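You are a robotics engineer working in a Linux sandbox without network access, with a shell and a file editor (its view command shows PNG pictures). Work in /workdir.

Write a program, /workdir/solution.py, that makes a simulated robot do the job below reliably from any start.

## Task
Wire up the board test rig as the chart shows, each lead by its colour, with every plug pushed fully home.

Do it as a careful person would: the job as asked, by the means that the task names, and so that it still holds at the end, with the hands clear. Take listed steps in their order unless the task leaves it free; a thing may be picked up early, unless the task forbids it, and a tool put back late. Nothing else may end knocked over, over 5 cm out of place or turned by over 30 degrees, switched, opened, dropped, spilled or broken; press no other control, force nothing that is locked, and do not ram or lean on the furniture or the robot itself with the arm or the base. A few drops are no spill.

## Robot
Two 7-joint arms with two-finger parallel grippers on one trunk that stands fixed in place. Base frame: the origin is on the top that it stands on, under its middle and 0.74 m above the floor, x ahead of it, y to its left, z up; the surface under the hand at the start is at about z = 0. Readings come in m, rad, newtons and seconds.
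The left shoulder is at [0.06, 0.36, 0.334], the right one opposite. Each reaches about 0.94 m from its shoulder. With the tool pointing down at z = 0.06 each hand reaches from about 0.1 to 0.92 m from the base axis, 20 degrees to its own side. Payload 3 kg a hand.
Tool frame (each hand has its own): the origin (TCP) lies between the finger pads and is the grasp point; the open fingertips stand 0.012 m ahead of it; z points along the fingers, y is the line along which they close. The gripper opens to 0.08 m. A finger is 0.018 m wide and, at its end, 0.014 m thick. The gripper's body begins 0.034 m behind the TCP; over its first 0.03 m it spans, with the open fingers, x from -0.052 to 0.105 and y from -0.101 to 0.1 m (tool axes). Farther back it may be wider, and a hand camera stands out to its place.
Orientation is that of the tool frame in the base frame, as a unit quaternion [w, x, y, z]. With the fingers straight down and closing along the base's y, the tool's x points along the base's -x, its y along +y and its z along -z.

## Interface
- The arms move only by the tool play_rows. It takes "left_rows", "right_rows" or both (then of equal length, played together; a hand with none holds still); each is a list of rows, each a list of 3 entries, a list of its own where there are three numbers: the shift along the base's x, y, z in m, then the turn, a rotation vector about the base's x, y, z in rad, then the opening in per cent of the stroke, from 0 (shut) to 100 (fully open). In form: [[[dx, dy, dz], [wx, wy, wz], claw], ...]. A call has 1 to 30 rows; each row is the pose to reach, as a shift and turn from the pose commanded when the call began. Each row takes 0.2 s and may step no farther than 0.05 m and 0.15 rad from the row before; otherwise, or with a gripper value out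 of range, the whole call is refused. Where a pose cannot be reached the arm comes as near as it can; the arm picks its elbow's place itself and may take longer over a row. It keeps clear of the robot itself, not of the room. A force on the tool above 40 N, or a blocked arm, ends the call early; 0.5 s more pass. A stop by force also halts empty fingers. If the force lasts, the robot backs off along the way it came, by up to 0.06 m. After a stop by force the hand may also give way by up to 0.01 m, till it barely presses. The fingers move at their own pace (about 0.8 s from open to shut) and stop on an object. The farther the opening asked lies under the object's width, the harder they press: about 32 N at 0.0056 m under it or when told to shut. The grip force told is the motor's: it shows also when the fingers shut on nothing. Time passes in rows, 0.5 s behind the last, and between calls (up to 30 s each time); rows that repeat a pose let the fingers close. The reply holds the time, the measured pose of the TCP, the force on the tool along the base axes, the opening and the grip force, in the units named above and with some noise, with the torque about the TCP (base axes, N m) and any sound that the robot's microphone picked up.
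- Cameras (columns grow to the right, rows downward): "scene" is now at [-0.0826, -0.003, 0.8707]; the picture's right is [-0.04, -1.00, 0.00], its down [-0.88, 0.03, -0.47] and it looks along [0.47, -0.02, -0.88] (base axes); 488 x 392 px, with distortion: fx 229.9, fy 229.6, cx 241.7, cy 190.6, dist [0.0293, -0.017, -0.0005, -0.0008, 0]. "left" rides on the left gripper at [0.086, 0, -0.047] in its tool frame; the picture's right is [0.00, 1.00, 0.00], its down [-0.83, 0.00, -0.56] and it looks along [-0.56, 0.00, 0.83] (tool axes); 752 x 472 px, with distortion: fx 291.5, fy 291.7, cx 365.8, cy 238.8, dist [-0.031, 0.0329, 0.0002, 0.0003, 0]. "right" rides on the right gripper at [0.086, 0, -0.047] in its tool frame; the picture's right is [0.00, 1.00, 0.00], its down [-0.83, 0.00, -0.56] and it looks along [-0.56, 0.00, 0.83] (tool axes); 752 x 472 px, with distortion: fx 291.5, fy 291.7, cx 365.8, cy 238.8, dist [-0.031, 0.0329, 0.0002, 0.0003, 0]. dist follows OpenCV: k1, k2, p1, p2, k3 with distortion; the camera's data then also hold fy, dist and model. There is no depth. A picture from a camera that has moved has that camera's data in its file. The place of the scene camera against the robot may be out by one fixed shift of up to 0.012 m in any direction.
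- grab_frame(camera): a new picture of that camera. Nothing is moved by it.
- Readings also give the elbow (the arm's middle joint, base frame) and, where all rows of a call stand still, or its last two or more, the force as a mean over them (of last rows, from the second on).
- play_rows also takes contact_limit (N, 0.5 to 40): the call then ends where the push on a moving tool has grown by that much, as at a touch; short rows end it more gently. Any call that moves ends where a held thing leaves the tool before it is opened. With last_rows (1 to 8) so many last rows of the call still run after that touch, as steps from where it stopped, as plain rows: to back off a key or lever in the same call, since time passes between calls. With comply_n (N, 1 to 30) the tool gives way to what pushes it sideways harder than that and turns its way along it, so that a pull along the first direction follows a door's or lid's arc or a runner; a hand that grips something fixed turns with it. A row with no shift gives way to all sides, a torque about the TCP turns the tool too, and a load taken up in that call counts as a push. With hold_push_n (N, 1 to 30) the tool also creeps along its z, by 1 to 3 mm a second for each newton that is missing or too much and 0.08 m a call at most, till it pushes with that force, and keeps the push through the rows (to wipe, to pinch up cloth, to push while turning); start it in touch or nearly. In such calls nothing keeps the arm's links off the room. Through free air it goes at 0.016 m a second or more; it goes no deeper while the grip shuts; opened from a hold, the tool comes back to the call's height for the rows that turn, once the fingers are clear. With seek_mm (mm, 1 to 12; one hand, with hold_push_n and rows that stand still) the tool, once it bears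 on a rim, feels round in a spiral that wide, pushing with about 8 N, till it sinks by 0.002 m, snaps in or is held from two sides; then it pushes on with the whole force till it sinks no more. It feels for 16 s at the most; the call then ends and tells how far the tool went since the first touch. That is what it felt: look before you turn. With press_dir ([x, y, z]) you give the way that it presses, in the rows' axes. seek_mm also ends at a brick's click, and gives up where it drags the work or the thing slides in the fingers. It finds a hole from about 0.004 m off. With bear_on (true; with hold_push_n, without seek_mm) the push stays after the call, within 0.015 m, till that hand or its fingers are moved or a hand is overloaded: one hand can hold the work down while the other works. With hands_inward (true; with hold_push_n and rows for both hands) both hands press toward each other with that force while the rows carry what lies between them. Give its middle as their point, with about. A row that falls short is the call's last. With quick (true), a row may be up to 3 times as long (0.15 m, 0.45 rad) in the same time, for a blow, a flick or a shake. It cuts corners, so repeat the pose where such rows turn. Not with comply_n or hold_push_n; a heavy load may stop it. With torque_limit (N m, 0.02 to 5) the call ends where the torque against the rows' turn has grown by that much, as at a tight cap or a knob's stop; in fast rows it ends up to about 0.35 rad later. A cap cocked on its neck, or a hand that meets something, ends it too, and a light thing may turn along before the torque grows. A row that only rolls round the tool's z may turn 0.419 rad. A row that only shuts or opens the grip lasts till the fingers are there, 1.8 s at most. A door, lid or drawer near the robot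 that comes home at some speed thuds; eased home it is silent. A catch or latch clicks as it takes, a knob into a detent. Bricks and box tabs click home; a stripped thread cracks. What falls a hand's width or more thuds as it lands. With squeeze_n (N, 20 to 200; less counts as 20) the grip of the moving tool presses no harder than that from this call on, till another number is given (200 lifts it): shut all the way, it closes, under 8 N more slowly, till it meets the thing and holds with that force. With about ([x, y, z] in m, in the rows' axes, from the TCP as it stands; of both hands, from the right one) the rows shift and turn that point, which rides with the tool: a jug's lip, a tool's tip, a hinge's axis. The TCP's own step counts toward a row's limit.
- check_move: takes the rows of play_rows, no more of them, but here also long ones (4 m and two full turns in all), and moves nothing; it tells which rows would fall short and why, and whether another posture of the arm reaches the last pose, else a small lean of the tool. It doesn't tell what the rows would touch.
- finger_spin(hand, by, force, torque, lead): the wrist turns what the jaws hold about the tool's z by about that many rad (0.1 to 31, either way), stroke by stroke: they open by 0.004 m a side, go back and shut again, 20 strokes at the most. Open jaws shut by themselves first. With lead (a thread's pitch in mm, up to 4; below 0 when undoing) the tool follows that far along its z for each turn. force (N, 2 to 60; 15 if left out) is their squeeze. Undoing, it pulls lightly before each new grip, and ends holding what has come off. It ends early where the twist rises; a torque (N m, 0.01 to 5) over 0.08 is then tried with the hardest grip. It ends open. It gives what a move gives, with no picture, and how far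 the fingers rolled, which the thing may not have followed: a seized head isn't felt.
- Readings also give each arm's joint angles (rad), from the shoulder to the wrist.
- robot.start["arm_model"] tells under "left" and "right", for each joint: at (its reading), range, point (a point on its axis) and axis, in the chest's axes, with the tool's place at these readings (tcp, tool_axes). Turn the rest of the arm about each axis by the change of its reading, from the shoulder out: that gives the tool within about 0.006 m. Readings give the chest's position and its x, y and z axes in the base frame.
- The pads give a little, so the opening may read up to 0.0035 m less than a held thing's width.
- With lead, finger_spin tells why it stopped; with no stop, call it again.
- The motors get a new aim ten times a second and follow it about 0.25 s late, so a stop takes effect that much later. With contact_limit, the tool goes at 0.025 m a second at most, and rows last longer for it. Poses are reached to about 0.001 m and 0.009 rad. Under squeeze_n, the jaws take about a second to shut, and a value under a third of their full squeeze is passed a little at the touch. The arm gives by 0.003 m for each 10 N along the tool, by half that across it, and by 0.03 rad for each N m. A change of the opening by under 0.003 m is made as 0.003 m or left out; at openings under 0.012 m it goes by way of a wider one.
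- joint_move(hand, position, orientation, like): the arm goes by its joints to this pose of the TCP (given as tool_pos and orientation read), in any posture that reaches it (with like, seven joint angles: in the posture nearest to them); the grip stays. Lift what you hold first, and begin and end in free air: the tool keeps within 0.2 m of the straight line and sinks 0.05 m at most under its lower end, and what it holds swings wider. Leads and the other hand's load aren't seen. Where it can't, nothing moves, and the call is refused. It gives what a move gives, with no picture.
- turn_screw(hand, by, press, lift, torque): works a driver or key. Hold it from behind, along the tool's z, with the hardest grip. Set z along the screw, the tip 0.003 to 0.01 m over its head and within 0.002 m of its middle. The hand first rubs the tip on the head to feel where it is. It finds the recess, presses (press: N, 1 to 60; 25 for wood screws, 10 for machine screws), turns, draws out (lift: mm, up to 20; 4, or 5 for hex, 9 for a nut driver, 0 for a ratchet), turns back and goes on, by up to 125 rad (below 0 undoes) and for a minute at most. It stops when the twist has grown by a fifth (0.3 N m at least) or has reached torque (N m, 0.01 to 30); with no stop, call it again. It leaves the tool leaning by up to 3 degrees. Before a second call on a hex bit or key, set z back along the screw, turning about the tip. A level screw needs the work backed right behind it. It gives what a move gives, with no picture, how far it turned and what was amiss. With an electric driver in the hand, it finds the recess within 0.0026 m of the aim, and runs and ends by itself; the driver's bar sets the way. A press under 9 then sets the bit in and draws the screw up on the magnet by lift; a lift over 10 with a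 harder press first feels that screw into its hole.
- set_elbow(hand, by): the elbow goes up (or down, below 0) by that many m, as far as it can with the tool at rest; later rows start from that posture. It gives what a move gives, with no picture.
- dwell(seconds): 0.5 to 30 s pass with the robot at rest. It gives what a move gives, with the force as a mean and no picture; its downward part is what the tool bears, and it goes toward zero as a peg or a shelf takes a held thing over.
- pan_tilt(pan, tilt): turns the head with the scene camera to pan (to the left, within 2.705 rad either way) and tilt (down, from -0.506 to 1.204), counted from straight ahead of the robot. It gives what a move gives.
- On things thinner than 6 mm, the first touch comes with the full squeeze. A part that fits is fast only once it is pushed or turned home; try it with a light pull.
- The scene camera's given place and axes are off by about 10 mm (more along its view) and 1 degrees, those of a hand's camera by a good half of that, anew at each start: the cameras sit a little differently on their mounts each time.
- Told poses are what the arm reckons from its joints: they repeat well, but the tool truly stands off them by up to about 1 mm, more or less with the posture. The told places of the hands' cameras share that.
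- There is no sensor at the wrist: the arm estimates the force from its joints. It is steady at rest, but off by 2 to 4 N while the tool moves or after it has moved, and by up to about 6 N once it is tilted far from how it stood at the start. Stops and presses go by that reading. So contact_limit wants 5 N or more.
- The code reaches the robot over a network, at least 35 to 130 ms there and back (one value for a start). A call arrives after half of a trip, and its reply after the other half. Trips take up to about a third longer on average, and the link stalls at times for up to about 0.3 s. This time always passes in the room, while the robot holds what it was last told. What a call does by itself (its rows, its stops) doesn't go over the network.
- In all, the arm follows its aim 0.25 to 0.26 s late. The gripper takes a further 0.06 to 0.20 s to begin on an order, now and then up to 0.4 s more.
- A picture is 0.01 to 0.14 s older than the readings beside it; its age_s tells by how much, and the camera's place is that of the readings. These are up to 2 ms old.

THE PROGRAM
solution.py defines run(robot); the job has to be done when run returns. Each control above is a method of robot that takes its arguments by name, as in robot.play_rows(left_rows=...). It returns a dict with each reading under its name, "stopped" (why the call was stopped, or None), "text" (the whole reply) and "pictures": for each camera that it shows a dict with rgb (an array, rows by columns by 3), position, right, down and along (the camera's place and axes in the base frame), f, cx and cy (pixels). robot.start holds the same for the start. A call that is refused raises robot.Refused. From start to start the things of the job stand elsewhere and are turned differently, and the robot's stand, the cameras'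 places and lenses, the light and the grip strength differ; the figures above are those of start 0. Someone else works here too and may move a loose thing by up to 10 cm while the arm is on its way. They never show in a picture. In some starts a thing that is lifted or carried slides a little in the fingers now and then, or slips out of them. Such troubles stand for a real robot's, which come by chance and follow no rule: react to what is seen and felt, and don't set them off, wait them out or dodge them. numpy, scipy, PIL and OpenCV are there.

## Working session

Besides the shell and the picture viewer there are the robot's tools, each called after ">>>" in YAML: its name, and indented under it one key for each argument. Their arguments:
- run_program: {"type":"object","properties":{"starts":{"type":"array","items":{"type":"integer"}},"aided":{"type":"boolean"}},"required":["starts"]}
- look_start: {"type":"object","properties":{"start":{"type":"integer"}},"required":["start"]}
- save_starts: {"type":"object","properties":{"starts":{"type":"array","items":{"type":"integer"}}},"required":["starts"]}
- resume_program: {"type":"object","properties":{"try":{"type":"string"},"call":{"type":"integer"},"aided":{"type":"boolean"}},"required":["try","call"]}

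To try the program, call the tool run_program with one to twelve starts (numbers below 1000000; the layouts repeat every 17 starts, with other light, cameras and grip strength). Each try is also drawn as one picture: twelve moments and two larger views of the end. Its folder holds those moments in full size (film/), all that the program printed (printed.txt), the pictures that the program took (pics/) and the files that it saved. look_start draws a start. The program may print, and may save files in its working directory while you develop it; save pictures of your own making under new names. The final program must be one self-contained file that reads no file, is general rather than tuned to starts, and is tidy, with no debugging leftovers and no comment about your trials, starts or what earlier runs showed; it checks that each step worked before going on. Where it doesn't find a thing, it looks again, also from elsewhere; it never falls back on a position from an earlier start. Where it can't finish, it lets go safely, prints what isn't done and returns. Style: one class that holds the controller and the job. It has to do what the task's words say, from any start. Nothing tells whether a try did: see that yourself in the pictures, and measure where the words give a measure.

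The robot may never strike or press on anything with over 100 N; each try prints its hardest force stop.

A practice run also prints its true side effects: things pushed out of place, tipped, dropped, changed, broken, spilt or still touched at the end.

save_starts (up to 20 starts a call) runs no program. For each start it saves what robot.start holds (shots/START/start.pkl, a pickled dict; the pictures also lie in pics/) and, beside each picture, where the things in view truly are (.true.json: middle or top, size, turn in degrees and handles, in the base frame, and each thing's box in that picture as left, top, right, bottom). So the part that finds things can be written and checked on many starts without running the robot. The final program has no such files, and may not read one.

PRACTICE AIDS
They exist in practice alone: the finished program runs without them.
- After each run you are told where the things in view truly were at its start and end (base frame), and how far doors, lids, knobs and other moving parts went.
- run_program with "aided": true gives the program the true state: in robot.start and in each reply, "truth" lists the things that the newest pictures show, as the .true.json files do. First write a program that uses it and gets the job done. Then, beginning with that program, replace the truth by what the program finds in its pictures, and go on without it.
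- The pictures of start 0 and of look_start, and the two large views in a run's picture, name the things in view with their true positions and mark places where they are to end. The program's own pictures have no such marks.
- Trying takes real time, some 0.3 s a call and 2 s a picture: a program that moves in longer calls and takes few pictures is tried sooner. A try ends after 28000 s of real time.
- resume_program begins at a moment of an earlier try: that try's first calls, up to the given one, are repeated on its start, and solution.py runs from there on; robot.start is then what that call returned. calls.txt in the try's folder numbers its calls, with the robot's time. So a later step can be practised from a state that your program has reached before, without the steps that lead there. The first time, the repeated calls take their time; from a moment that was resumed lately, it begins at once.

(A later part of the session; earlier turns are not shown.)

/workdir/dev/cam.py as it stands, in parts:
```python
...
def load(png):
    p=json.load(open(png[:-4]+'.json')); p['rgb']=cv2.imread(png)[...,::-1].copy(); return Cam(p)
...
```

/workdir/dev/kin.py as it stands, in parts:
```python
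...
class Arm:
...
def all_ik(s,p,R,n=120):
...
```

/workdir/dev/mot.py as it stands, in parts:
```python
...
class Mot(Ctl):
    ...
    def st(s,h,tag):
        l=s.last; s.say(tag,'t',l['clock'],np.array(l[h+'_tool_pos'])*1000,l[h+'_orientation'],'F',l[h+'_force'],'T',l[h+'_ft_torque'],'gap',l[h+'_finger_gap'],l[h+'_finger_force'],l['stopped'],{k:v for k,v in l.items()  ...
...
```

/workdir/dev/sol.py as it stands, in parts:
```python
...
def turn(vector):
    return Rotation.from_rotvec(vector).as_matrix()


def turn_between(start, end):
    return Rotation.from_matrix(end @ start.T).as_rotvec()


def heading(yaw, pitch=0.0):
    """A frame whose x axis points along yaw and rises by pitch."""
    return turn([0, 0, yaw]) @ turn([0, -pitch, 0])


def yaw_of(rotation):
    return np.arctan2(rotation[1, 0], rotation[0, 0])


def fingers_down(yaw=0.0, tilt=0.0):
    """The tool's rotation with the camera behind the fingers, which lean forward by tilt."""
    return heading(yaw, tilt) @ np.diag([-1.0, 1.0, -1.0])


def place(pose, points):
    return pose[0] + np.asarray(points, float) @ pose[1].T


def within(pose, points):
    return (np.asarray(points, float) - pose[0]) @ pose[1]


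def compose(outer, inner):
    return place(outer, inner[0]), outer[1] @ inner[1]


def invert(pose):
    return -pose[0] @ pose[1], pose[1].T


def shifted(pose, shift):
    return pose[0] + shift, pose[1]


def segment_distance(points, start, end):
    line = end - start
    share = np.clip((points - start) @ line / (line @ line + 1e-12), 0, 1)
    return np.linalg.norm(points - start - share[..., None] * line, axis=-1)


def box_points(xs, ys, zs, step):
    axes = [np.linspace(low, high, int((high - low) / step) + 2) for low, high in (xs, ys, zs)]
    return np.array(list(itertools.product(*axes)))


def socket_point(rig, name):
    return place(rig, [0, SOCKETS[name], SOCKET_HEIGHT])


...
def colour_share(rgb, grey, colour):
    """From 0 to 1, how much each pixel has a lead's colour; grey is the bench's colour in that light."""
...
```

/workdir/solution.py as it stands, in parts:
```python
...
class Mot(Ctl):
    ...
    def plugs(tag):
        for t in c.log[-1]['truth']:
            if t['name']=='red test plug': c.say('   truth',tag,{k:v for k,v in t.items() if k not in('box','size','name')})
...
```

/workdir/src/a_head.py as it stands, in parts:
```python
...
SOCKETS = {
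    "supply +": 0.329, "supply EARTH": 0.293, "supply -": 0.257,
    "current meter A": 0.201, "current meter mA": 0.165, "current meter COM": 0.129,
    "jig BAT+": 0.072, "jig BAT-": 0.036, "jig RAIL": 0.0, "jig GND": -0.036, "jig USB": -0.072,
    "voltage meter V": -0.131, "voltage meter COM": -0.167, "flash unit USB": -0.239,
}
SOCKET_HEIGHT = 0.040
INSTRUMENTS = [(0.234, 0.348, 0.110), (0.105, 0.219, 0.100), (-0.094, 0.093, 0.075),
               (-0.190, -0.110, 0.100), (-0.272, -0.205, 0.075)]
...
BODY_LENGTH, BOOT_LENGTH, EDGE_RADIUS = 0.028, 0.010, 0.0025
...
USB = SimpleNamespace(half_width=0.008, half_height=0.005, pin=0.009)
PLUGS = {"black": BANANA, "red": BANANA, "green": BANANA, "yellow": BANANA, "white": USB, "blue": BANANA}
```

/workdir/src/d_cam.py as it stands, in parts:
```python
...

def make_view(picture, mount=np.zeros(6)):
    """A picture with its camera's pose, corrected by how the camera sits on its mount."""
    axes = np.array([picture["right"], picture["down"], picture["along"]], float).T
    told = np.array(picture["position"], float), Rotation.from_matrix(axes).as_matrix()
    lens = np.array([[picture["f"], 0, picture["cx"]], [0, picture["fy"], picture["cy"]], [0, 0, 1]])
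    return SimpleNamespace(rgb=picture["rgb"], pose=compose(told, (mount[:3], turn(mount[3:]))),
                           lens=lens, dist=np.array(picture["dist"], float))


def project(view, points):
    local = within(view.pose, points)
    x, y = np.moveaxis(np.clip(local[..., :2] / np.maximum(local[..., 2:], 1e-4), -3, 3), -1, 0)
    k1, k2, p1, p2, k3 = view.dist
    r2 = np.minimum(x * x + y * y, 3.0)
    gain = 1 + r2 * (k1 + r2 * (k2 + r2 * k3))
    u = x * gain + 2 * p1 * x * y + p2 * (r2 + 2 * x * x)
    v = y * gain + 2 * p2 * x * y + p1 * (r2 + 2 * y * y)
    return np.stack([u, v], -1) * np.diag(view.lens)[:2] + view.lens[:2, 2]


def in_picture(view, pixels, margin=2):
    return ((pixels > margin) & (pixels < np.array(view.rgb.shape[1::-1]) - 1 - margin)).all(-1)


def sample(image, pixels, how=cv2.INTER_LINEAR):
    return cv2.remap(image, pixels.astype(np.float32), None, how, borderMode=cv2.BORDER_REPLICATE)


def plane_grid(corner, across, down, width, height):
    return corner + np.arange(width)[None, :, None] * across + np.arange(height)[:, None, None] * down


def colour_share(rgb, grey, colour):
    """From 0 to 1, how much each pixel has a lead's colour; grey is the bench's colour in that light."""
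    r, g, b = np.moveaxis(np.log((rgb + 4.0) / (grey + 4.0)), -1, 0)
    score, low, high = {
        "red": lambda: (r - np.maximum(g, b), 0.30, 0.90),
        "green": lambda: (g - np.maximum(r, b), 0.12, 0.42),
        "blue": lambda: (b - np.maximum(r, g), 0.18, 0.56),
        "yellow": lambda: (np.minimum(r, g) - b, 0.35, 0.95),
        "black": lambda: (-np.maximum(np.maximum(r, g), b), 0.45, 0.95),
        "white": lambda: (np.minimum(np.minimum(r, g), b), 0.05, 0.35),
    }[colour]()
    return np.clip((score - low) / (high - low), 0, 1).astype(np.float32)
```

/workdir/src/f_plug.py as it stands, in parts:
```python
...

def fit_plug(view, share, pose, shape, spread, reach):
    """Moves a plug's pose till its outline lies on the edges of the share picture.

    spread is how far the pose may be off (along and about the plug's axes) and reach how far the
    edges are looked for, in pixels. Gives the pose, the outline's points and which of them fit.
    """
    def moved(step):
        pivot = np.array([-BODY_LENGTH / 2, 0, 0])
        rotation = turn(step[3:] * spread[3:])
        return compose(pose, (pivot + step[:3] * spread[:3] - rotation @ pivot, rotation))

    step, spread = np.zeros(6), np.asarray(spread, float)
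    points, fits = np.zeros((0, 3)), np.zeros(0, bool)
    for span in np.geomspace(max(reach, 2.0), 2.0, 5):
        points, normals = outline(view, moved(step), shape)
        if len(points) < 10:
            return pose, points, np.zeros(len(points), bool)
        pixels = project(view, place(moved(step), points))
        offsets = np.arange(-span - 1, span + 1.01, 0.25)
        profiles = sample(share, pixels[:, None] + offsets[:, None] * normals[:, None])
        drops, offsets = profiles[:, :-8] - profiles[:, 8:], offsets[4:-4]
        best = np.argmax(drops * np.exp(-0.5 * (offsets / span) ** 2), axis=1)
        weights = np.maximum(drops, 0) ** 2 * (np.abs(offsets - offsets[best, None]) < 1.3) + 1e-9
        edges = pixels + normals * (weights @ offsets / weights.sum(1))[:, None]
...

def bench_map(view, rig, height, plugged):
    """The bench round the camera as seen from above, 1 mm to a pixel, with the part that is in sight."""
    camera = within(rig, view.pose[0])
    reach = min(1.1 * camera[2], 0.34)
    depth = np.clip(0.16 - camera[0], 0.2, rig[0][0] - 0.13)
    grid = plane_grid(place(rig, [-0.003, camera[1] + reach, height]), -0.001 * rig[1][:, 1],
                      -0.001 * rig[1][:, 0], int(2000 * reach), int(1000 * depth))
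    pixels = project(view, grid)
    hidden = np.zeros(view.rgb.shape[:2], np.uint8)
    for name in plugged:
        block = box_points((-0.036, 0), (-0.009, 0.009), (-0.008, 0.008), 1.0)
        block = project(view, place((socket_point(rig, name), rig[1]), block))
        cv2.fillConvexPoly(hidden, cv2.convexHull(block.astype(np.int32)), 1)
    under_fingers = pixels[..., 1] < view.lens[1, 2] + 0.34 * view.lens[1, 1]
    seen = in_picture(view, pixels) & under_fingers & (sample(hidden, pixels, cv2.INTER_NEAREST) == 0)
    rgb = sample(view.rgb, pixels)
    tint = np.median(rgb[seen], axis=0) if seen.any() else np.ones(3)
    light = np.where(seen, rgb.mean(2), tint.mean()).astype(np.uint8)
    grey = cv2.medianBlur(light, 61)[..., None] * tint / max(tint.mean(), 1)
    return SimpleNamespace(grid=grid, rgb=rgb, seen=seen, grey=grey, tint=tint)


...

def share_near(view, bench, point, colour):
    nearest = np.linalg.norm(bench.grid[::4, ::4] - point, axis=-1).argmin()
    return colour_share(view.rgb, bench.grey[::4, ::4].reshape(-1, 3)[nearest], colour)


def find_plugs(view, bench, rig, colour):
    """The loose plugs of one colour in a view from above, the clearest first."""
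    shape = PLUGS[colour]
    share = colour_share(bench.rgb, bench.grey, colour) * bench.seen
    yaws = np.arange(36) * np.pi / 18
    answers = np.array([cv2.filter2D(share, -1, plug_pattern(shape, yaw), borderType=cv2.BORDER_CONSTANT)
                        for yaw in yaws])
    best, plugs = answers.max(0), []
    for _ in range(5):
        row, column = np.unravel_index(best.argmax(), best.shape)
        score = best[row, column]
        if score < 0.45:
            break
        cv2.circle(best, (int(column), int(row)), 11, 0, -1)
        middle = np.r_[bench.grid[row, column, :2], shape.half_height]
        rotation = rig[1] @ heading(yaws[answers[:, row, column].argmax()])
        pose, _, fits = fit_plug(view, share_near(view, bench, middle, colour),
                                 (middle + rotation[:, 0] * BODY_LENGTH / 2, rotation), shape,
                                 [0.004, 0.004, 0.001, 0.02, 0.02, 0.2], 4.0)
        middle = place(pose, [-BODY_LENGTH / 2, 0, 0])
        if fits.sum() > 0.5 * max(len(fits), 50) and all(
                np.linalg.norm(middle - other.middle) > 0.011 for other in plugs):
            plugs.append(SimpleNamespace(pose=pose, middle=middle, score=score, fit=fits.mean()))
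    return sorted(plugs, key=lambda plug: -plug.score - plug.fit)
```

View /tmp/m.png

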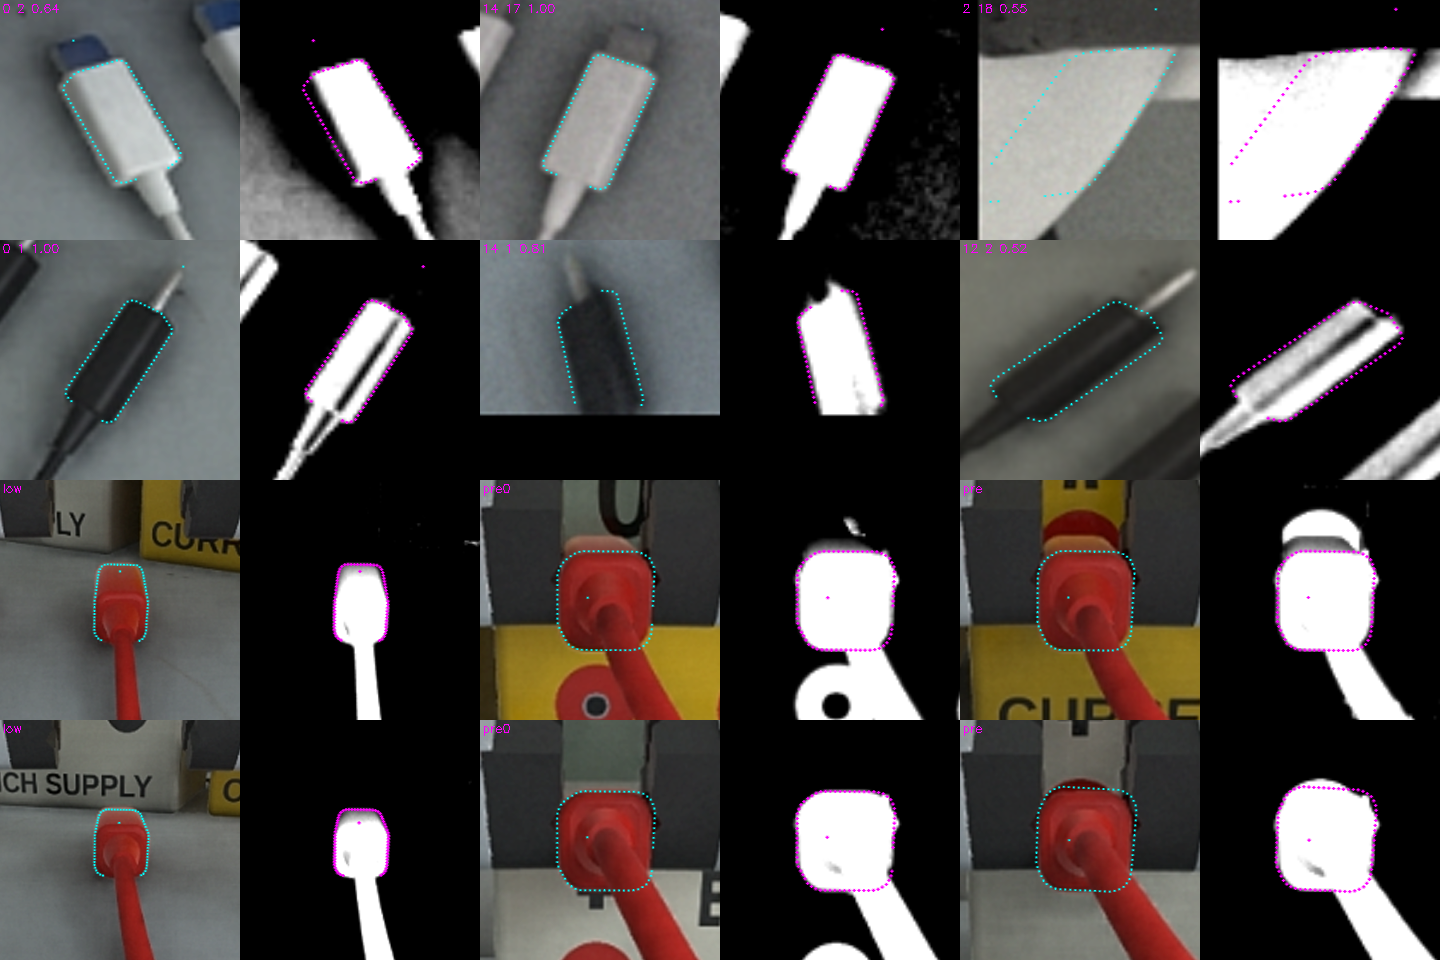

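```bash
cd /workdir/src && cat > c_kin.py <<'EOF'

# ---------------------------------------------------------------- the arms

def arm_model(told, chest):
    axes = np.array(told["axis"])
    return SimpleNamespace(
        at=np.array(told["at"]), range=np.array(told["range"]), point=np.array(told["point"]) + chest,
        axis=axes / np.linalg.norm(axes, axis=1, keepdims=True),
        tool=(np.array(told["tcp"]) + chest, np.array(told["tool_axes"]).T))


def turns(axis, angles):
    return turn(np.outer(angles, axis))


def forward(arm, angles):
    """For each row of joint angles: the tool's position and rotation, and the joints' points and axes."""
    rotation, shift = np.tile(np.eye(3), (len(angles), 1, 1)), np.zeros((len(angles), 3))
    points, axes = [], []
    for point, axis, angle in zip(arm.point, arm.axis, (angles - arm.at).T):
        points.append(rotation @ point + shift)
        axes.append(rotation @ axis)
        rotation = rotation @ turns(axis, angle)
        shift = points[-1] - rotation @ point
    return rotation @ arm.tool[0] + shift, rotation @ arm.tool[1], np.stack(points, 1), np.stack(axes, 1)


def angle_about(axis, start, end):
    start, end = (v - np.outer(v @ axis, axis) for v in (np.atleast_2d(start), np.atleast_2d(end)))
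    return np.arctan2(np.cross(start, end) @ axis, np.sum(start * end, 1))


def two_turns(a, b, start, end, branch):
    """The angles about a and about b that carry start to end, b turning first; NaN where there are none."""
    cosine, normal = a @ b, np.cross(a, b)
    along_a = (cosine * (start @ b) - end @ a) / (cosine ** 2 - 1)
    along_b = (cosine * (end @ a) - start @ b) / (cosine ** 2 - 1)
    rest = np.sum(start * start, -1) - along_a ** 2 - along_b ** 2 - 2 * along_a * along_b * cosine
    rest = branch * np.sqrt(np.where(rest >= 0, rest, np.nan) / (normal @ normal))
    between = np.outer(along_a, a) + np.outer(along_b, b) + np.outer(rest, normal)
    return angle_about(a, between, end), angle_about(b, start, between)


def postures(arm, pose, count):
    """Joint angles that reach a pose: every solution for count settings of the last joint."""
    axis, point = arm.axis, arm.point
    whole = compose(pose, invert(arm.tool))
    last = np.linspace(*arm.range[6], count) - arm.at[6]
    wrist_turn = whole[1] @ turns(axis[6], -last)
    shoulder = np.einsum("nji,j->ni", wrist_turn, point[0] - place(whole, point[6])) + point[6] - point[4]
    forearm, upper_arm = point[4] - point[3], point[0] - point[3]
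    cosine = ((forearm @ forearm + upper_arm @ upper_arm - np.sum(shoulder ** 2, 1))
              / (2 * np.linalg.norm(forearm) * np.linalg.norm(upper_arm)))
    straight = angle_about(axis[3], forearm, upper_arm)[0]
    elbow = straight - np.arccos(np.clip(cosine, -1, 1)) * np.sign(straight)
    elbow_turn = turns(axis[3], elbow)
    bent = np.einsum("nji,j->ni", elbow_turn, upper_arm) - forearm
    solutions = []
    for wrist_branch, shoulder_branch in itertools.product((1, -1), repeat=2):
        fifth, sixth = two_turns(axis[4], axis[5], shoulder, bent, wrist_branch)
        real = np.isfinite(fifth) & (np.abs(cosine) < 1)
        fifth, sixth = np.nan_to_num([fifth, sixth])
        upper = wrist_turn @ (elbow_turn @ turns(axis[4], fifth) @ turns(axis[5], sixth)).swapaxes(1, 2)
        first, second = np.nan_to_num(two_turns(axis[0], axis[1], axis[2], upper @ axis[2], shoulder_branch))
        roll = (turns(axis[0], first) @ turns(axis[1], second)).swapaxes(1, 2) @ upper
        third = angle_about(axis[2], axis[3], roll @ axis[3])
        solutions.append(np.c_[first, second, third, elbow, fifth, sixth, last][real] + arm.at)
    middle = arm.range.mean(1)
    angles = (np.vstack(solutions) - middle + np.pi) % (2 * np.pi) - np.pi + middle
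    return angles[((angles > arm.range[:, 0]) & (angles < arm.range[:, 1])).all(1)]


def strain(arm, angles):
    """How awkward postures are: near joint limits or a singularity, elbow out, low or at the mast."""
    def over(amount):
        return np.maximum(amount, 0) ** 2

    tool, _, points, axes = forward(arm, angles)
    margin = np.minimum(angles - arm.range[:, 0], arm.range[:, 1] - angles)
    jacobian = np.concatenate([np.cross(axes, tool[:, None] - points), 0.3 * axes], 2)
    elbow = points[:, 3]
    outward = elbow[:, 1] * np.sign(arm.point[0, 1])
    return ((20 * over(0.4 - margin) + 200 * over(0.15 - margin)).sum(1)
            + 300 * over(0.1 - np.linalg.svd(jacobian, compute_uv=False)[:, -1])
            + 100 * over(outward - 0.33) + 100 * over(0.45 - elbow[:, 2]) + 2000 * over(0.03 - outward)
            + 2000 * over(0.14 - segment_distance(elbow, *MAST))
            + 2 * np.maximum(-angles[:, 1], 0) + 0.5 * np.maximum(-angles[:, 4], 0))


def least_strain(arm, pose):
    angles = postures(arm, pose, 60)
    return strain(arm, angles).min() if len(angles) else np.inf


def plan_path(arm, angles, start, goal, tolerance):
    """Poses with joint angles that lead along the straight line to goal in easy postures, or None."""
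    shift, swing = goal[0] - start[0], turn_between(start[1], goal[1])
    count = int(max(2, np.linalg.norm(shift) / 0.04, np.linalg.norm(swing) / 0.15)) + 1
    poses = [(start[0] + shift * k / count, turn(swing * k / count) @ start[1]) for k in range(count + 1)]
    choices, links, totals = [angles[None]], [], np.zeros(1)
    for k in range(1, count + 1):
        options = postures(arm, poses[k], 240)
        if not len(options):
            return None
        change = np.sum((options[:, None] - choices[-1]) ** 2, 2)
        sums = totals + 0.5 * change + 0.3 * change ** 2
        totals = sums.min(1) + strain(arm, options) * (2 if k == count else 0.3)
        choices.append(options)
        links.append(sums.argmin(1))
    index, path = totals.argmin(), [angles] * (count + 1)
    for k in range(count, 0, -1):
        path[k], index = choices[k][index], links[k - 1][index]

    def keeps_to_line(i, j):
        shares = np.linspace(0, 1, 9)[:, None]
        positions, rotations, _, _ = forward(arm, path[i] + shares * (path[j] - path[i]))
        wanted = turn(swing * (i + shares * (j - i)) / count) @ start[1]
        astray = Rotation.from_matrix(rotations @ wanted.swapaxes(1, 2)).magnitude().max()
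        return max(segment_distance(positions, poses[i][0], poses[j][0]).max(), astray / 10) < tolerance

    stops = [0]
    while stops[-1] < count:
        i = stops[-1]
        stops.append(next((j for j in range(count, i + 1, -1) if keeps_to_line(i, j)), i + 1))
    return [(poses[k], path[k]) for k in stops[1:]]

EOF
cat > e_sock.py <<'EOF'

# ---------------------------------------------------------------- seeing the rig

def spot_rig(view):
    """The rig's rough pose from the tops of the yellow and the blue meter in a view from above, or None."""
    grid = plane_grid(np.array([0.72, 0.6, 0.1]), np.array([0, -0.004, 0]), np.array([-0.004, 0, 0]), 300, 95)
    rgb = sample(view.rgb, project(view, grid)) + 4.0
    rgb /= np.median(rgb.reshape(-1, 3), axis=0)
    r, g, b = np.moveaxis(rgb / rgb.sum(2, keepdims=True), -1, 0)
    middles = []
    for mask in (np.minimum(r, g) - b > 0.18, b - r > 0.2):
        mask = cv2.morphologyEx(mask.astype(np.uint8), cv2.MORPH_OPEN, np.ones((7, 7), np.uint8))
        count, labels, stats, _ = cv2.connectedComponentsWithStats(mask)
        if count < 2:
            return None
        middles.append(grid[labels == 1 + stats[1:, cv2.CC_STAT_AREA].argmax()].mean(0))
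    if not 0.22 < middles[0][1] - middles[1][1] < 0.40:
        return None
    return np.mean(middles, 0) - [0.058, 0.02, 0.1], np.eye(3)


def socket_likeness(image, pixel_size, blur, usb=False):
    """For each place in a square-on image, the share of its contrast that a socket's ring and hole explain."""
    size = 2 * round(0.0115 / pixel_size) + 1
    x, y = np.meshgrid(*[(np.arange(4 * size) - (4 * size - 1) / 2) * pixel_size / 4] * 2)
    radius = np.hypot(x, y)
    hole = np.maximum(np.abs(x) - 0.0073, np.abs(y) - 0.0036) if usb else radius - 0.003

    def shrunk(layer):
        layer = cv2.GaussianBlur(layer.astype(np.float32), (0, 0), 4 * blur / pixel_size,
                                 borderType=cv2.BORDER_REPLICATE)
        return cv2.resize(layer, (size, size), interpolation=cv2.INTER_AREA)

    window = (shrunk(radius) < 0.0115).astype(np.float32)
    layers = (np.ones_like(x), x, y, radius < 0.009, np.abs(hole) < 0.0003, hole < 0)
    basis = np.linalg.qr(np.stack([(shrunk(layer) * window).ravel() for layer in layers], 1))[0]
    basis = np.ascontiguousarray(basis.T.reshape(-1, size, size), np.float32)
    explained, contrast = 0, 6 * window.sum()
    for channel in cv2.split(image.astype(np.float32) - 80):
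        parts = [cv2.matchTemplate(channel, pattern, cv2.TM_CCORR) ** 2 for pattern in basis]
        contrast = contrast + cv2.matchTemplate(channel ** 2, window, cv2.TM_CCORR) - sum(parts[:3])
        explained = explained + sum(parts[3:])
    return explained / contrast


def find_socket(view, rig, name, reach):
    """Where a free socket shows on the rig's front, within reach of where it should be, or None."""
    point, pixel_size = socket_point(rig, name), 0.0004
    if not in_picture(view, project(view, point), 25):
        return None
    steps = int(reach / pixel_size)
    half = steps + round(0.0115 / pixel_size)
    across, down = -pixel_size * rig[1][:, 1], -pixel_size * rig[1][:, 2]
    grid = plane_grid(point - half * (across + down), across, down, 2 * half + 1, 2 * half + 1)
    blur = 0.75 * np.linalg.norm(point - view.pose[0]) / view.lens[0, 0]
    likeness = socket_likeness(sample(view.rgb, project(view, grid), cv2.INTER_CUBIC), pixel_size, blur, "USB" in name)
    row, column = np.unravel_index(likeness.argmax(), likeness.shape)
    if likeness[row, column] < (0.55 if "USB" in name else 0.8) or max(abs(row - steps), abs(column - steps)) == steps:
        return None

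    def peak(before, at, after):
        return 0.5 * (before - after) / (before - 2 * at + after - 1e-12)

    return (point + (column - steps + peak(*likeness[row, column - 1:column + 2])) * across
            + (row - steps + peak(*likeness[row - 1:row + 2, column])) * down)


def match_sockets(view, guess):
    """The rig's pose near a guess, from the row of sockets in one picture, or None."""
    grid = plane_grid(guess[0] + [0, 0.42, 0.088], np.array([0, -0.001, 0]), np.array([0, 0, -0.001]), 760, 90)
    likeness = socket_likeness(sample(view.rgb, project(view, grid), cv2.INTER_CUBIC), 0.001, 0.001)
    rows, columns = np.nonzero((likeness == cv2.dilate(likeness, np.ones((15, 15)))) & (likeness > 0.6))
    border = (len(grid) - len(likeness)) // 2
    rays = grid[rows + border, columns + border] - view.pose[0]
    slides = np.arange(-0.07, 0.07, 0.001)
    places = slides[:, None, None] + np.array(list(SOCKETS.values()))
    most, best = 4.5, None
    for yaw, depth in itertools.product(np.arange(-0.12, 0.121, 0.01), np.arange(-0.06, 0.061, 0.002)):
        rig = guess[0] + [depth, 0, 0], heading(yaw)
        camera, local = within(rig, view.pose[0]), rays @ rig[1]
        hits = camera - local * camera[0] / local[:, :1]
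        misses = np.abs(hits[:, 1, None] - places).min(2)
        counts = np.exp(-(misses / 0.003) ** 2) @ (np.abs(hits[:, 2] - SOCKET_HEIGHT) < 0.02)
        if counts.max() > most:
            most, best = counts.max(), (place(rig, [0, slides[counts.argmax()], 0]), rig[1])
    return best


def between_fingers(view):
    """The pixel midway between the shut fingers, from the edges between their dark pads and the metal."""
    grid = plane_grid(PAD_FRONT - [0, 0.02, 0.004], np.array([0, 1e-4, 0]), np.array([0, 0, 5e-4]), 401, 17)
    slope = np.gradient(np.log(sample(view.rgb, project(view, place(view.tool, grid)), cv2.INTER_CUBIC).mean((0, 2)) + 4))
    slope = cv2.GaussianBlur(slope[None], (0, 0), 2)[0]
    middles, halves = np.meshgrid(np.arange(150, 251), np.arange(68, 100))
    best = (np.maximum(slope[middles + halves], 0) * np.maximum(-slope[middles - halves], 0)).argmax()
    return project(view, place(view.tool, grid[8, middles.flat[best]]))


def adjust(pictures, nominal, rig):
    """The rig's pose and the camera's error on its mount, from several pictures of the sockets, or None."""
    def unpack(values):
        return (np.r_[values[:2], 0], heading(values[2])), [make_view(p, nominal, values[3:]) for p in pictures]

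    values = np.r_[rig[0][:2], yaw_of(rig[1]), np.zeros(6)]
    for reach in (0.012, 0.006, 0.004):
        rig, views = unpack(values)
        found = [(k, name, find_socket(view, rig, name, reach)) for k, view in enumerate(views) for name in SOCKETS]
        found = [(k, name, project(views[k], point)) for k, name, point in found if point is not None]
        if len({k for k, _, _ in found}) < 2 or len(found) < 8:
            return None
        middle = between_fingers(views[0])

        def residuals(trial):
            trial_rig, trial_views = unpack(trial)
            errors = [project(trial_views[k], socket_point(trial_rig, name)) - pixel for k, name, pixel in found]
            fingers = project(trial_views[0], place(trial_views[0].tool, PAD_FRONT))[0] - middle[0]
            return np.r_[np.ravel(errors), trial[3:6] / 0.02, [fingers] * (30 if reach < 0.005 else 0)]

        result = least_squares(residuals, values, loss="soft_l1", x_scale=0.01)
        values = result.x
    if len(found) < 20 or np.median(np.abs(result.fun)) > 0.6:
        return None
    return unpack(values)[0], values[3:]

EOF
python3 - <<'EOF'
import re
p='/workdir/src/d_cam.py'; s=open(p).read()
a=s.index('def make_view'); b=s.index('def project')
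s=s[:a]+'''def told_pose(picture):
    axes = np.array([picture["right"], picture["down"], picture["along"]], float).T
    return np.array(picture["position"], float), Rotation.from_matrix(axes).as_matrix()


def make_view(picture, nominal=(np.zeros(3), np.eye(3)), error=np.zeros(6)):
    """A picture with the poses of its camera and of the tool that carries it at nominal, off by error."""
    told = told_pose(picture)
    lens = np.array([[picture["f"], 0, picture["cx"]], [0, picture["fy"], picture["cy"]], [0, 0, 1]])
    return SimpleNamespace(rgb=picture["rgb"], lens=lens, dist=np.array(picture["dist"], float),
                           pose=compose(told, (error[:3], turn(error[3:]))), tool=compose(told, invert(nominal)))


'''+s[b:]
s=s.replace('0.45, 0.95','0.40, 0.80')
open(p,'w').write(s)
p='/workdir/src/a_head.py'; s=open(p).read()
s+='''# The robot: the mast of the head, and the point between the pads that the hand's camera faces (tool frame).
MAST = np.zeros(3), np.array([-0.2, 0.0, 0.62])
PAD_FRONT = np.array([0.009, 0.0, 0.001])

'''
open(p,'w').write(s)
EOF
cd /workdir; cat src/[a-f]_*.py > dev/sol.py
cat > /tmp/t3.py <<'EOF'
import sys,pickle,time; sys.path.insert(0,'/workdir/dev')
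from viz import *
import kin
np.set_printoptions(precision=2,suppress=True,linewidth=200)
def tool(st,h): return np.array(st[h+'_tool_pos']),Rotation.from_quat(np.roll(st[h+'_orientation'],-1)).as_matrix()
S=pickle.load(open('/workdir/shots/0/start.pkl','rb'))
for h in ('left','right'):
    arm=arm_model(S['arm_model'][h],np.array(S['chest position'])); old=kin.Arm(S['arm_model'][h],np.array(S['chest position']))
    pose=(np.array([0.4,0.05,0.05]),fingers_down(0.3,0.4)); t=time.time(); Q=postures(arm,pose,60); t=time.time()-t
    f=forward(arm,Q); print(len(Q),len(kin.all_ik(old,*pose,60)),np.abs(f[0]-pose[0]).max(),np.abs(f[1]-pose[1]).max(),t,least_strain(arm,pose))
    t=time.time(); P=plan_path(arm,np.array(S[h+'_joint angles']),tool(S,h),pose,0.015); print([q for _,q in P],time.time()-t)
    nom=compose(invert(tool(S,h)),told_pose(S['pictures'][h])); print(nom[0]*1000,nom[1].ravel()*100,S['pictures'][h]['position'])
for s in range(17):
    S2=pickle.load(open(f'/workdir/shots/{s}/start.pkl','rb')); print(s,spot_rig(make_view(S2['pictures']['scene']))[0][:2]*1000,end=' ')
print()
L=pickle.load(open(f'/workdir/runs/005_start0/log.pkl','rb')); pics=[l['pic'] for l in L if l['tag']=='rig']
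t=time.time(); rig=match_sockets(make_view(pics[0],nom),spot_rig(make_view(S['pictures']['scene']))); print(rig[0],yaw_of(rig[1]),time.time()-t)
OBS=pickle.load(open('/tmp/obs.pkl','rb'))
for s in (0,2,12,14):
    L=pickle.load(open(f'/workdir/runs/004_start{s}/log.pkl','rb'))
    for l in L:
        if l['tag']=='finger' and l['state'][l['cam']+'_finger_gap']<0.002:
            v=make_view(l['pic'],nom,OBS[s,l['cam']][1][4:10]); print(s,l['cam'],between_fingers(v)-project(v,place(v.tool,PAD_FRONT)),OBS[s,l['cam']][1]*1000)
EOF
python3 /tmp/t3.py
```

```text
69 69 0.00011493084614810911 3.0920466469186447e-07 0.003078460693359375 0.0007029726212728156
[array([ 0.59, -0.09, -0.28,  2.64, -0.24,  0.46,  0.64]), array([ 1.72,  0.55, -0.8 ,  2.6 ,  0.  ,  0.03,  1.31])] 0.061536550521850586
[ 86.1   0.5 -48. ] [ -0.01 -82.62 -56.34 100.    -0.06   0.07  -0.09 -56.34  82.62] [0.46 0.33 0.33]
89 89 1.4745887801009827e-05 3.6093207800291793e-07 0.0019154548645019531 0.07040483645227019
[array([ 1.61, -0.08, -1.07,  2.37, -0.19,  0.68,  0.57]), array([ 1.97,  0.38, -1.19,  2.46,  0.6 ,  0.37,  0.11]), array([ 1.49,  0.57, -0.52,  2.44,  0.07, -0.09,  0.71])] 0.05279994010925293
[ 85.6  -0.2 -47. ] [ -0.06 -82.61 -56.35 100.    -0.11   0.06  -0.11 -56.35  82.61] [ 0.49 -0.18  0.42]
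0 [457.7  -11.24] 1 [485.03 -27.85] 2 [470.75 -66.47] 3 [451. -19.] 4 [443.27   1.81] 5 [463.5   -5.28] 6 [485.48 -25.17] 7 [518.26 -31.96] 8 [ 486.08 -152.59] 9 [475.31  59.53] 10 [482.28 -45.23] 11 [494.39 -28.99] 12 [459.3   67.38] 13 [453.6  -46.55] 14 [ 421.61 -138.05] 15 [469.72 -53.95] 16 [ 471.65 -140.03] 
[ 0.47 -0.02  0.  ] -0.01000000000000005 0.22915959358215332
0 left [-4.74 -0.01] [469.44 -18.24  40.8   -1.72   2.82  -4.53  -2.82   1.21   3.6   -4.76]
0 right [-3.85 -0.05] [470.32 -18.97  39.95   1.36   2.63   5.39   7.82 -11.39   2.27 -13.48]
2 left [-2.09 -0.01] [470.46 -67.55  40.78  -0.73   2.6   -2.39  -0.06  -6.27  -1.29  -2.97]
2 right [-1.9   0.02] [470.41 -68.69  41.09  -3.21  -2.63   4.17   6.36   6.24   9.39   3.67]
12 left [-3.97  0.05] [469.51  80.95  41.17  -1.92   3.5    1.97   2.22   5.02  13.33   6.39]
12 right [-6.54  0.05] [468.94  80.73  39.32   4.19  -4.34  -1.23   7.95 -12.33   0.31   6.12]
14 left [ 2.06 -0.01] [ 419.28 -116.89   40.12   -3.56    2.96   -5.12   -1.08   -9.9     1.55    4.61]
14 right [ 1.38 -0.01] [ 420.21 -117.76   40.32   -3.9    -2.34    0.13   -1.4    -4.26   12.86   -0.33]
```

```bash
cd /workdir; cat > /tmp/t4.py <<'EOF'
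import sys,pickle,time; sys.path.insert(0,'/workdir/dev')
from viz import *
np.set_printoptions(precision=2,suppress=True,linewidth=200)
def tool(st,h): return np.array(st[h+'_tool_pos']),Rotation.from_quat(np.roll(st[h+'_orientation'],-1)).as_matrix()
N=np.array([[0,1,0],[-0.8262,0,-0.5634],[-0.5634,0,0.8262]]).T
for s in (0,2,12,14):
    S=pickle.load(open(f'/workdir/shots/{s}/start.pkl','rb'))
    L=pickle.load(open(f'/workdir/runs/004_start{s}/log.pkl','rb'))
    for h in ('left','right'):
        f=lambda st,p:(lambda n:np.r_[n[0],turn_between(N,n[1])]*1000)(compose(invert(tool(st,h)),told_pose(p)))
        A=np.array([f(l['state'],l['pic']) for l in L if l['cam']==h])
        print(s,h,'start',f(S,S['pictures'][h]),'mean',A.mean(0),'sd',A.std(0))
print(A)
print({k:v for k,v in L[3]['pic'].items() if k!='rgb'})
EOF
python3 /tmp/t4.py
```

```text
0 left start [ 86.1    0.5  -48.    -0.91  -0.06   0.1 ] mean [ 85.94   0.38 -48.16  -1.41   0.65   0.38] sd [0.22 0.25 0.19 1.04 0.86 0.77]
0 right start [ 85.6   -0.2  -47.    -1.11  -0.14   0.59] mean [ 85.6   -0.07 -47.16  -0.98   0.69   0.53] sd [0.2  0.18 0.14 0.81 0.68 0.65]
2 left start [ 84.9    0.2  -48.    -1.66   2.16  -0.94] mean [ 85.02   0.13 -47.66  -1.56   1.46  -0.12] sd [0.17 0.21 0.17 0.9  0.91 0.82]
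2 right start [ 85.81  -0.32 -47.17  -2.28   2.36  -0.11] mean [ 85.93  -0.05 -47.22  -1.82   1.68  -0.4 ] sd [0.3  0.3  0.21 0.79 0.69 0.81]
12 left start [ 85.9   -0.5  -47.6    1.25   1.36  -0.13] mean [ 85.53  -0.5  -47.84   0.51   1.58  -1.33] sd [0.27 0.18 0.13 1.27 0.93 0.87]
12 right start [ 85.79   0.1  -47.13   1.39   0.97  -1.16] mean [ 85.9    0.21 -47.26   0.33   1.87  -0.98] sd [0.17 0.19 0.21 0.66 0.59 0.94]
14 left start [ 85.5    0.6  -47.83  -1.12   1.38   0.8 ] mean [ 85.35   0.47 -47.76  -0.1    1.6    0.68] sd [0.17 0.16 0.13 0.86 1.14 0.77]
14 right start [ 85.7    0.   -47.1   -0.49   1.08   0.18] mean [ 85.85  -0.23 -47.2   -0.64   1.85   0.81] sd [0.17 0.27 0.2  0.78 0.68 0.56]
[[ 85.81  -0.29 -47.07  -1.54   2.86   0.67]
 [ 85.7   -0.5  -47.2   -0.7    1.08   0.5 ]
 [ 86.    -0.16 -46.99  -0.97   1.8    0.95]
 [ 85.95  -0.26 -47.09  -1.25   1.69   1.65]
 [ 86.    -0.36 -47.    -1.72   0.71   1.29]
 [ 85.99   0.18 -47.33   0.08   1.27   1.51]
 [ 85.94  -0.11 -47.2    0.36   1.75   0.95]
 [ 85.88  -0.02 -47.25   0.73   0.89   1.07]
 [ 85.97  -0.66 -47.56   0.46   2.44   0.04]
 [ 85.96  -0.19 -47.07  -1.66   1.18  -0.43]
 [ 85.32  -0.92 -47.2   -0.27   2.5    1.66]
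 [ 85.74  -0.04 -47.05  -1.69   1.73   0.86]
 [ 85.82  -0.06 -47.19  -0.05   1.77   1.04]
 [ 86.02  -0.24 -46.91  -0.65   2.81   0.52]
 [ 85.69  -0.14 -47.56  -0.74   2.77   0.31]
 [ 85.79   0.06 -47.58  -0.68   2.35   0.35]]
{'position': array([ 0.22, -0.11,  0.16]), 'right': array([-0.,  1.,  0.]), 'down': array([ 0.45, -0.  ,  0.89]), 'along': array([ 0.89,  0.  , -0.45]), 'f': 291.5, 'cx': 365.8, 'cy': 238.8, 'fy': 291.7, 'dist': array([-0.03,  0.03,  0.  ,  0.  ,  0.  ]), 'model': 'radial', 'age_s': 0.048}
```

```bash
cd /workdir/src && python3 - <<'EOF'
p='/workdir/src/f_plug.py'; s=open(p).read()
s=s.replace('''def fit_plug(view, share, pose, shape, spread, reach):''','''def fit_plug(view, share, pose, shape, spread, reach, below=1.0):''')
s=s.replace('''    edges are looked for, in pixels. Gives the pose, the outline's points and which of them fit.''','''    edges are looked for, in pixels; only the outline under the height below counts. Gives the
    pose, the outline's points and which of them fit.''')
s=s.replace('''        if len(points) < 10:''','''        points, normals = points[points[:, 2] < below], normals[points[:, 2] < below]
        if len(points) < 10:''')
s=s.replace('''    seen = in_picture(view, pixels) & under_fingers & (sample(hidden, pixels, cv2.INTER_NEAREST) == 0)
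''','''    shown = in_picture(view, pixels) & under_fingers
    seen = shown & (sample(hidden, pixels, cv2.INTER_NEAREST) == 0)
    shown[-1] = shown[:, 0] = shown[:, -1] = False
''')
s=s.replace('''    return SimpleNamespace(grid=grid, rgb=rgb, seen=seen, grey=grey, tint=tint)''','''    inner = cv2.erode(shown.astype(np.uint8), np.ones((45, 45), np.uint8))
    return SimpleNamespace(view=view, grid=grid, rgb=rgb, seen=seen, inner=inner, grey=grey, tint=tint)''')
s=s.replace("best, plugs = answers.max(0), []","best, plugs = answers.max(0) * bench.inner, []")
s=s.replace("def bench_map(view, rig, height, plugged):","def bench_map(view, rig, plugged):").replace("camera[1] + reach, height]","camera[1] + reach, 0.007]")
s=s.replace('''def share_near(view, bench, point, colour):
    nearest = np.linalg.norm(bench.grid[::4, ::4] - point, axis=-1).argmin()
    return colour_share(view.rgb, bench.grey[::4, ::4].reshape(-1, 3)[nearest], colour)
''','''def grey_near(bench, point):
    nearest = np.linalg.norm(bench.grid[::4, ::4] - point, axis=-1).argmin()
    return bench.grey[::4, ::4].reshape(-1, 3)[nearest]
''')
s=s.replace("def find_plugs(view, bench, rig, colour):","def find_plugs(bench, rig, colour):")
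s=s.replace("fit_plug(view, share_near(view, bench, middle, colour),","fit_plug(bench.view, colour_share(bench.view.rgb, grey_near(bench, middle), colour),")
s=s.replace("SimpleNamespace(pose=pose, middle=middle, score=score, fit=fits.mean())","SimpleNamespace(colour=colour, shape=shape, pose=pose, middle=middle,\n                                         clarity=score + fits.mean())")
s=s.replace("key=lambda plug: -plug.score - plug.fit)","key=lambda plug: -plug.clarity)")
s+='''
def lead_points(bench):
    """For each colour, the points of the bench map that its lead covers."""
    points = {}
    for colour in PLUGS:
        mask = (colour_share(bench.rgb, bench.grey, colour) > 0.7) & bench.seen
        points[colour] = bench.grid[cv2.morphologyEx(mask.astype(np.uint8), cv2.MORPH_OPEN, np.ones((2, 2))) > 0]
    return points


def clutter_round(plug, leads):
    """The points of all leads near a plug, without the plug itself and the start of its own cable."""
    x, y, _ = within(plug.pose, leads[plug.colour]).T
    itself = (x > -0.07) & (x < plug.shape.pin + 0.003) & (np.abs(y) < plug.shape.half_width + 0.004)
    points = [leads[plug.colour][~itself]]
    for colour in set(leads) - {plug.colour}:
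        x, y, _ = within(plug.pose, leads[colour]).T
        pin = (x > -0.003) & (x < plug.shape.pin + 0.004) & (np.abs(y) < plug.shape.half_width + 0.001)
        points.append(leads[colour][~pin])
    points = np.vstack(points)
    return points[np.linalg.norm(points - plug.middle, axis=1) < 0.09]


def area_within(points, frame, xs, half_width):
    """How many square millimetres the points of a bench map cover in a strip along a frame's x axis."""
    x, y, _ = within(frame, points).T
    return int(np.sum((x > xs[0]) & (x < xs[1]) & (np.abs(y) < half_width)))

'''
open(p,'w').write(s)
p='/workdir/src/a_head.py'; s=open(p).read()
s=s.rstrip('\n')+'''
HANDS = ("left", "right")
STROKE = 0.08
FINGER_THICKNESS = 0.014

# The job: how far behind a plug's front it is held, and the fingers' height when it is carried.
GRIP_BACK = 0.021
CARRY_HEIGHT = 0.10
CLEAR_HEIGHT = 0.135

CHART = {"black": ["supply -", "jig BAT-"], "red": ["supply +", "current meter A"],
         "green": ["jig GND", "voltage meter COM"], "yellow": ["current meter COM", "jig BAT+"],
         "white": ["jig USB", "flash unit USB"], "blue": ["jig RAIL", "voltage meter V"]}

'''
open(p,'w').write(s)
EOF
cat > g_plan.py <<'EOF'

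# ---------------------------------------------------------------- choosing grasps

HAND_POINTS = np.vstack([
    box_points((-0.022, 0.022), (-0.101, 0.101), (-0.034, -0.034), 0.011),
    box_points((-0.028, 0.028), (-0.103, 0.103), (-0.075, -0.055), 0.03),
    box_points((-0.052, -0.029), (-0.018, 0.018), (-0.045, -0.045), 0.004),
    box_points((-0.052, -0.052), (-0.018, 0.018), (-0.082, -0.045), 0.012),
    box_points((0.094, 0.094), (-0.022, 0.022), (-0.049, -0.049), 0.011),
    box_points((0.109, 0.109), (-0.022, 0.022), (-0.068, -0.068), 0.011)])


def clearance(tool, opening, rig, plugged):
    """How far the hand stays from the instruments and the plugs in them, at a pose and straight above it."""
    outer = opening / 2 + FINGER_THICKNESS
    fingers = box_points((-0.009, 0.009), (-outer, outer), (-0.034, 0.012), 0.015)
    x, y, z = within(rig, place(tool, np.vstack([HAND_POINTS, fingers]))).T[..., None]
    blocks = [(0.0, *instrument) for instrument in INSTRUMENTS]
    blocks += [(0.042, SOCKETS[name] - 0.008, SOCKETS[name] + 0.008, SOCKET_HEIGHT + 0.006) for name in plugged]
    depth, right, left, top = np.array(blocks).T
    gaps = np.maximum([-depth - x, np.maximum(right - y, y - left), z - top], 0)
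    return np.linalg.norm(gaps, axis=0).min()


def grasp_pose(plug, back, skew, tilt, height):
    """The tool's pose on a lying plug: back from its front, skew to it, the fingertips at that height."""
    point = place(plug, [-back, 0, 0])
    point[2] = height + 0.012 * np.cos(tilt) + 0.009 * np.sin(tilt)
    return point, fingers_down(yaw_of(plug[1]) + skew, tilt)


def finger_clutter(clutter, tool, opening):
    frame = tool[0], heading(yaw_of(-tool[1]))
    return area_within(clutter, frame, (-0.011, 0.014), opening / 2 + FINGER_THICKNESS)


def hold_on(tool, plug, shape):
    """The pose in the tool of a plug that lay flat and that the fingers have centred and squared."""
    front = np.r_[plug[0][:2], shape.half_height]
    return within(tool, front) * [1, 0, 1], tool[1].T @ heading(yaw_of(-tool[1]))


def plan_plugging_grasp(arm, rig, plugged, plug, name, clutter, tolerated):
    """A grasp with which this arm can take a plug and push it into a socket, or None."""
    opening, options = 2 * plug.shape.half_width + 0.009, []
    for tilt in np.arange(0.25, 0.56, 0.025):
        tool = grasp_pose(plug.pose, GRIP_BACK, 0.0, tilt, 0.0012)
        home = compose((socket_point(rig, name), rig[1]), invert(hold_on(tool, plug.pose, plug.shape)))
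        if (clearance(home, opening, rig, []) > 0.002 and clearance(tool, opening, rig, plugged) > 0.005
                and finger_clutter(clutter, tool, opening) <= tolerated):
            effort = max(least_strain(arm, pose) for pose in (tool, shifted(tool, [0, 0, 0.11]), home))
            options.append((effort + 3 * tilt, tilt))
    if not options or min(options)[0] > 5:
        return None
    return SimpleNamespace(back=GRIP_BACK, skew=0.0, tilt=min(options)[1], height=0.0012, opening=opening)


def plan_fetching_grasp(arm, rig, plugged, plug, clutter, random):
    """The best grasp anywhere on a plug or the start of its cable, to bring it to a better place, or None."""
    options = []
    skews = [half_turn + skew for half_turn in (0, np.pi) for skew in np.arange(-0.9, 0.91, 0.3)]
    for back, skew, tilt in itertools.product((0.008, 0.014, 0.021, 0.034, 0.05), skews, (0.0, 0.2, 0.4)):
        on_body = back < BODY_LENGTH
        width = 2 * plug.shape.half_width if on_body else 0.009
        grasp = SimpleNamespace(back=back, skew=skew, tilt=tilt, height=0.004 if back < 0.04 else 0.0012,
                                opening=(width + 0.018 * abs(np.sin(skew))) / abs(np.cos(skew)) + 0.008)
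        tool = grasp_pose(plug.pose, back, skew, tilt, grasp.height)
        if abs(yaw_of(-tool[1])) < 1.9 and clearance(tool, grasp.opening, rig, plugged) > 0.004:
            cost = (finger_clutter(clutter, tool, grasp.opening) / 40 + 4 * np.sin(skew) ** 2 + tilt
                    + (0 if on_body else 40 * back) + (np.cos(skew) < 0) + random.uniform(0, 0.5))
            options.append((cost, tool, grasp))
    options = sorted(options, key=lambda option: option[0])[:40]
    costs = [cost + max(least_strain(arm, shifted(tool, [0, 0, up])) for up in (0, 0.11)) for cost, tool, _ in options]
    return options[np.argmin(costs)][2] if options and min(costs) < 30 else None


def free_spot(arm, rig, bench, leads, plug):
    """A place near a plug, clear of the leads and easy for the arm, to lay it down pointing at the rig."""
    points = np.vstack([*leads.values(), bench.grid[~bench.seen][::4]])
    x, y, _ = within(plug.pose, points).T
    points = points[~((x > -0.07) & (x < 0.015) & (np.abs(y) < 0.012))]
    here, options = within(rig, plug.middle), []
    for depth, side in itertools.product(np.arange(0.10, 0.19, 0.01), np.arange(-0.09, 0.091, 0.006)):
        spot = place(rig, [-depth, here[1] + side, 0]), rig[1]
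        covered = area_within(points, spot, (-0.02, 0.022), 0.031) + area_within(points, spot, (-0.03, 0.04), 0.012)
        options.append((covered / 60 + 20 * abs(side) + 8 * abs(depth + here[0]) + 60 * max(0.31 - spot[0][0], 0), spot[0]))
    options = sorted(options, key=lambda option: option[0])[:30]
    costs = [cost + least_strain(arm, (spot + [0, 0, 0.02], fingers_down(0, 0.4))) for cost, spot in options]
    return options[np.argmin(costs)][1]

EOF
cat > h_job.py <<'EOF'

# ---------------------------------------------------------------- the controller and the job

class RigWirer:
    """One hand works at a time while the other waits aside. A step that fails raises RuntimeError."""

    def __init__(self, robot):
        self.robot = robot
        self.state = robot.start
        self.hand = None
        self.arms, self.nominal, self.opening, self.mount_error, self.rigs = {}, {}, {}, {}, {}
        for hand in HANDS:
            self.arms[hand] = arm_model(robot.start["arm_model"][hand], np.array(robot.start["chest position"]))
            self.nominal[hand] = compose(invert(self.pose(hand)), told_pose(robot.start["pictures"][hand]))
            self.opening[hand] = robot.start[hand + "_finger_gap"]
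            self.mount_error[hand] = np.zeros(6)
        self.wiring = {}
        self.plugged = {}
        self.last_seen = {}
        self.random = np.random.default_rng(0)

    # ------------------------------------------------------------ readings and motion

    @property
    def rig(self):
        return self.rigs[self.hand]

    @property
    def gap(self):
        return self.state[self.hand + "_finger_gap"]

    @property
    def force(self):
        return np.array(self.state.get(self.hand + "_mean force", self.state[self.hand + "_force"]))

    def pose(self, hand=None):
        hand = hand or self.hand
        rotation = Rotation.from_quat(np.roll(self.state[hand + "_orientation"], -1))
        return np.array(self.state[hand + "_tool_pos"]), rotation.as_matrix()

    def look(self):
        picture = self.robot.grab_frame(camera=self.hand)["pictures"][self.hand]
        return make_view(picture, self.nominal[self.hand], self.mount_error[self.hand])

    def play(self, shift=(0, 0, 0), swing=(0, 0, 0), step=0.02, hold=0, **limits):
        """Shifts and turns the tool evenly; gives the reason if the motion was stopped."""
        count = int(np.clip(np.ceil(max(np.linalg.norm(shift) / step, np.linalg.norm(swing) / 0.1)), 1, 30 - hold))
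        claw = float(np.clip(100 * self.opening[self.hand] / STROKE, 0, 100))
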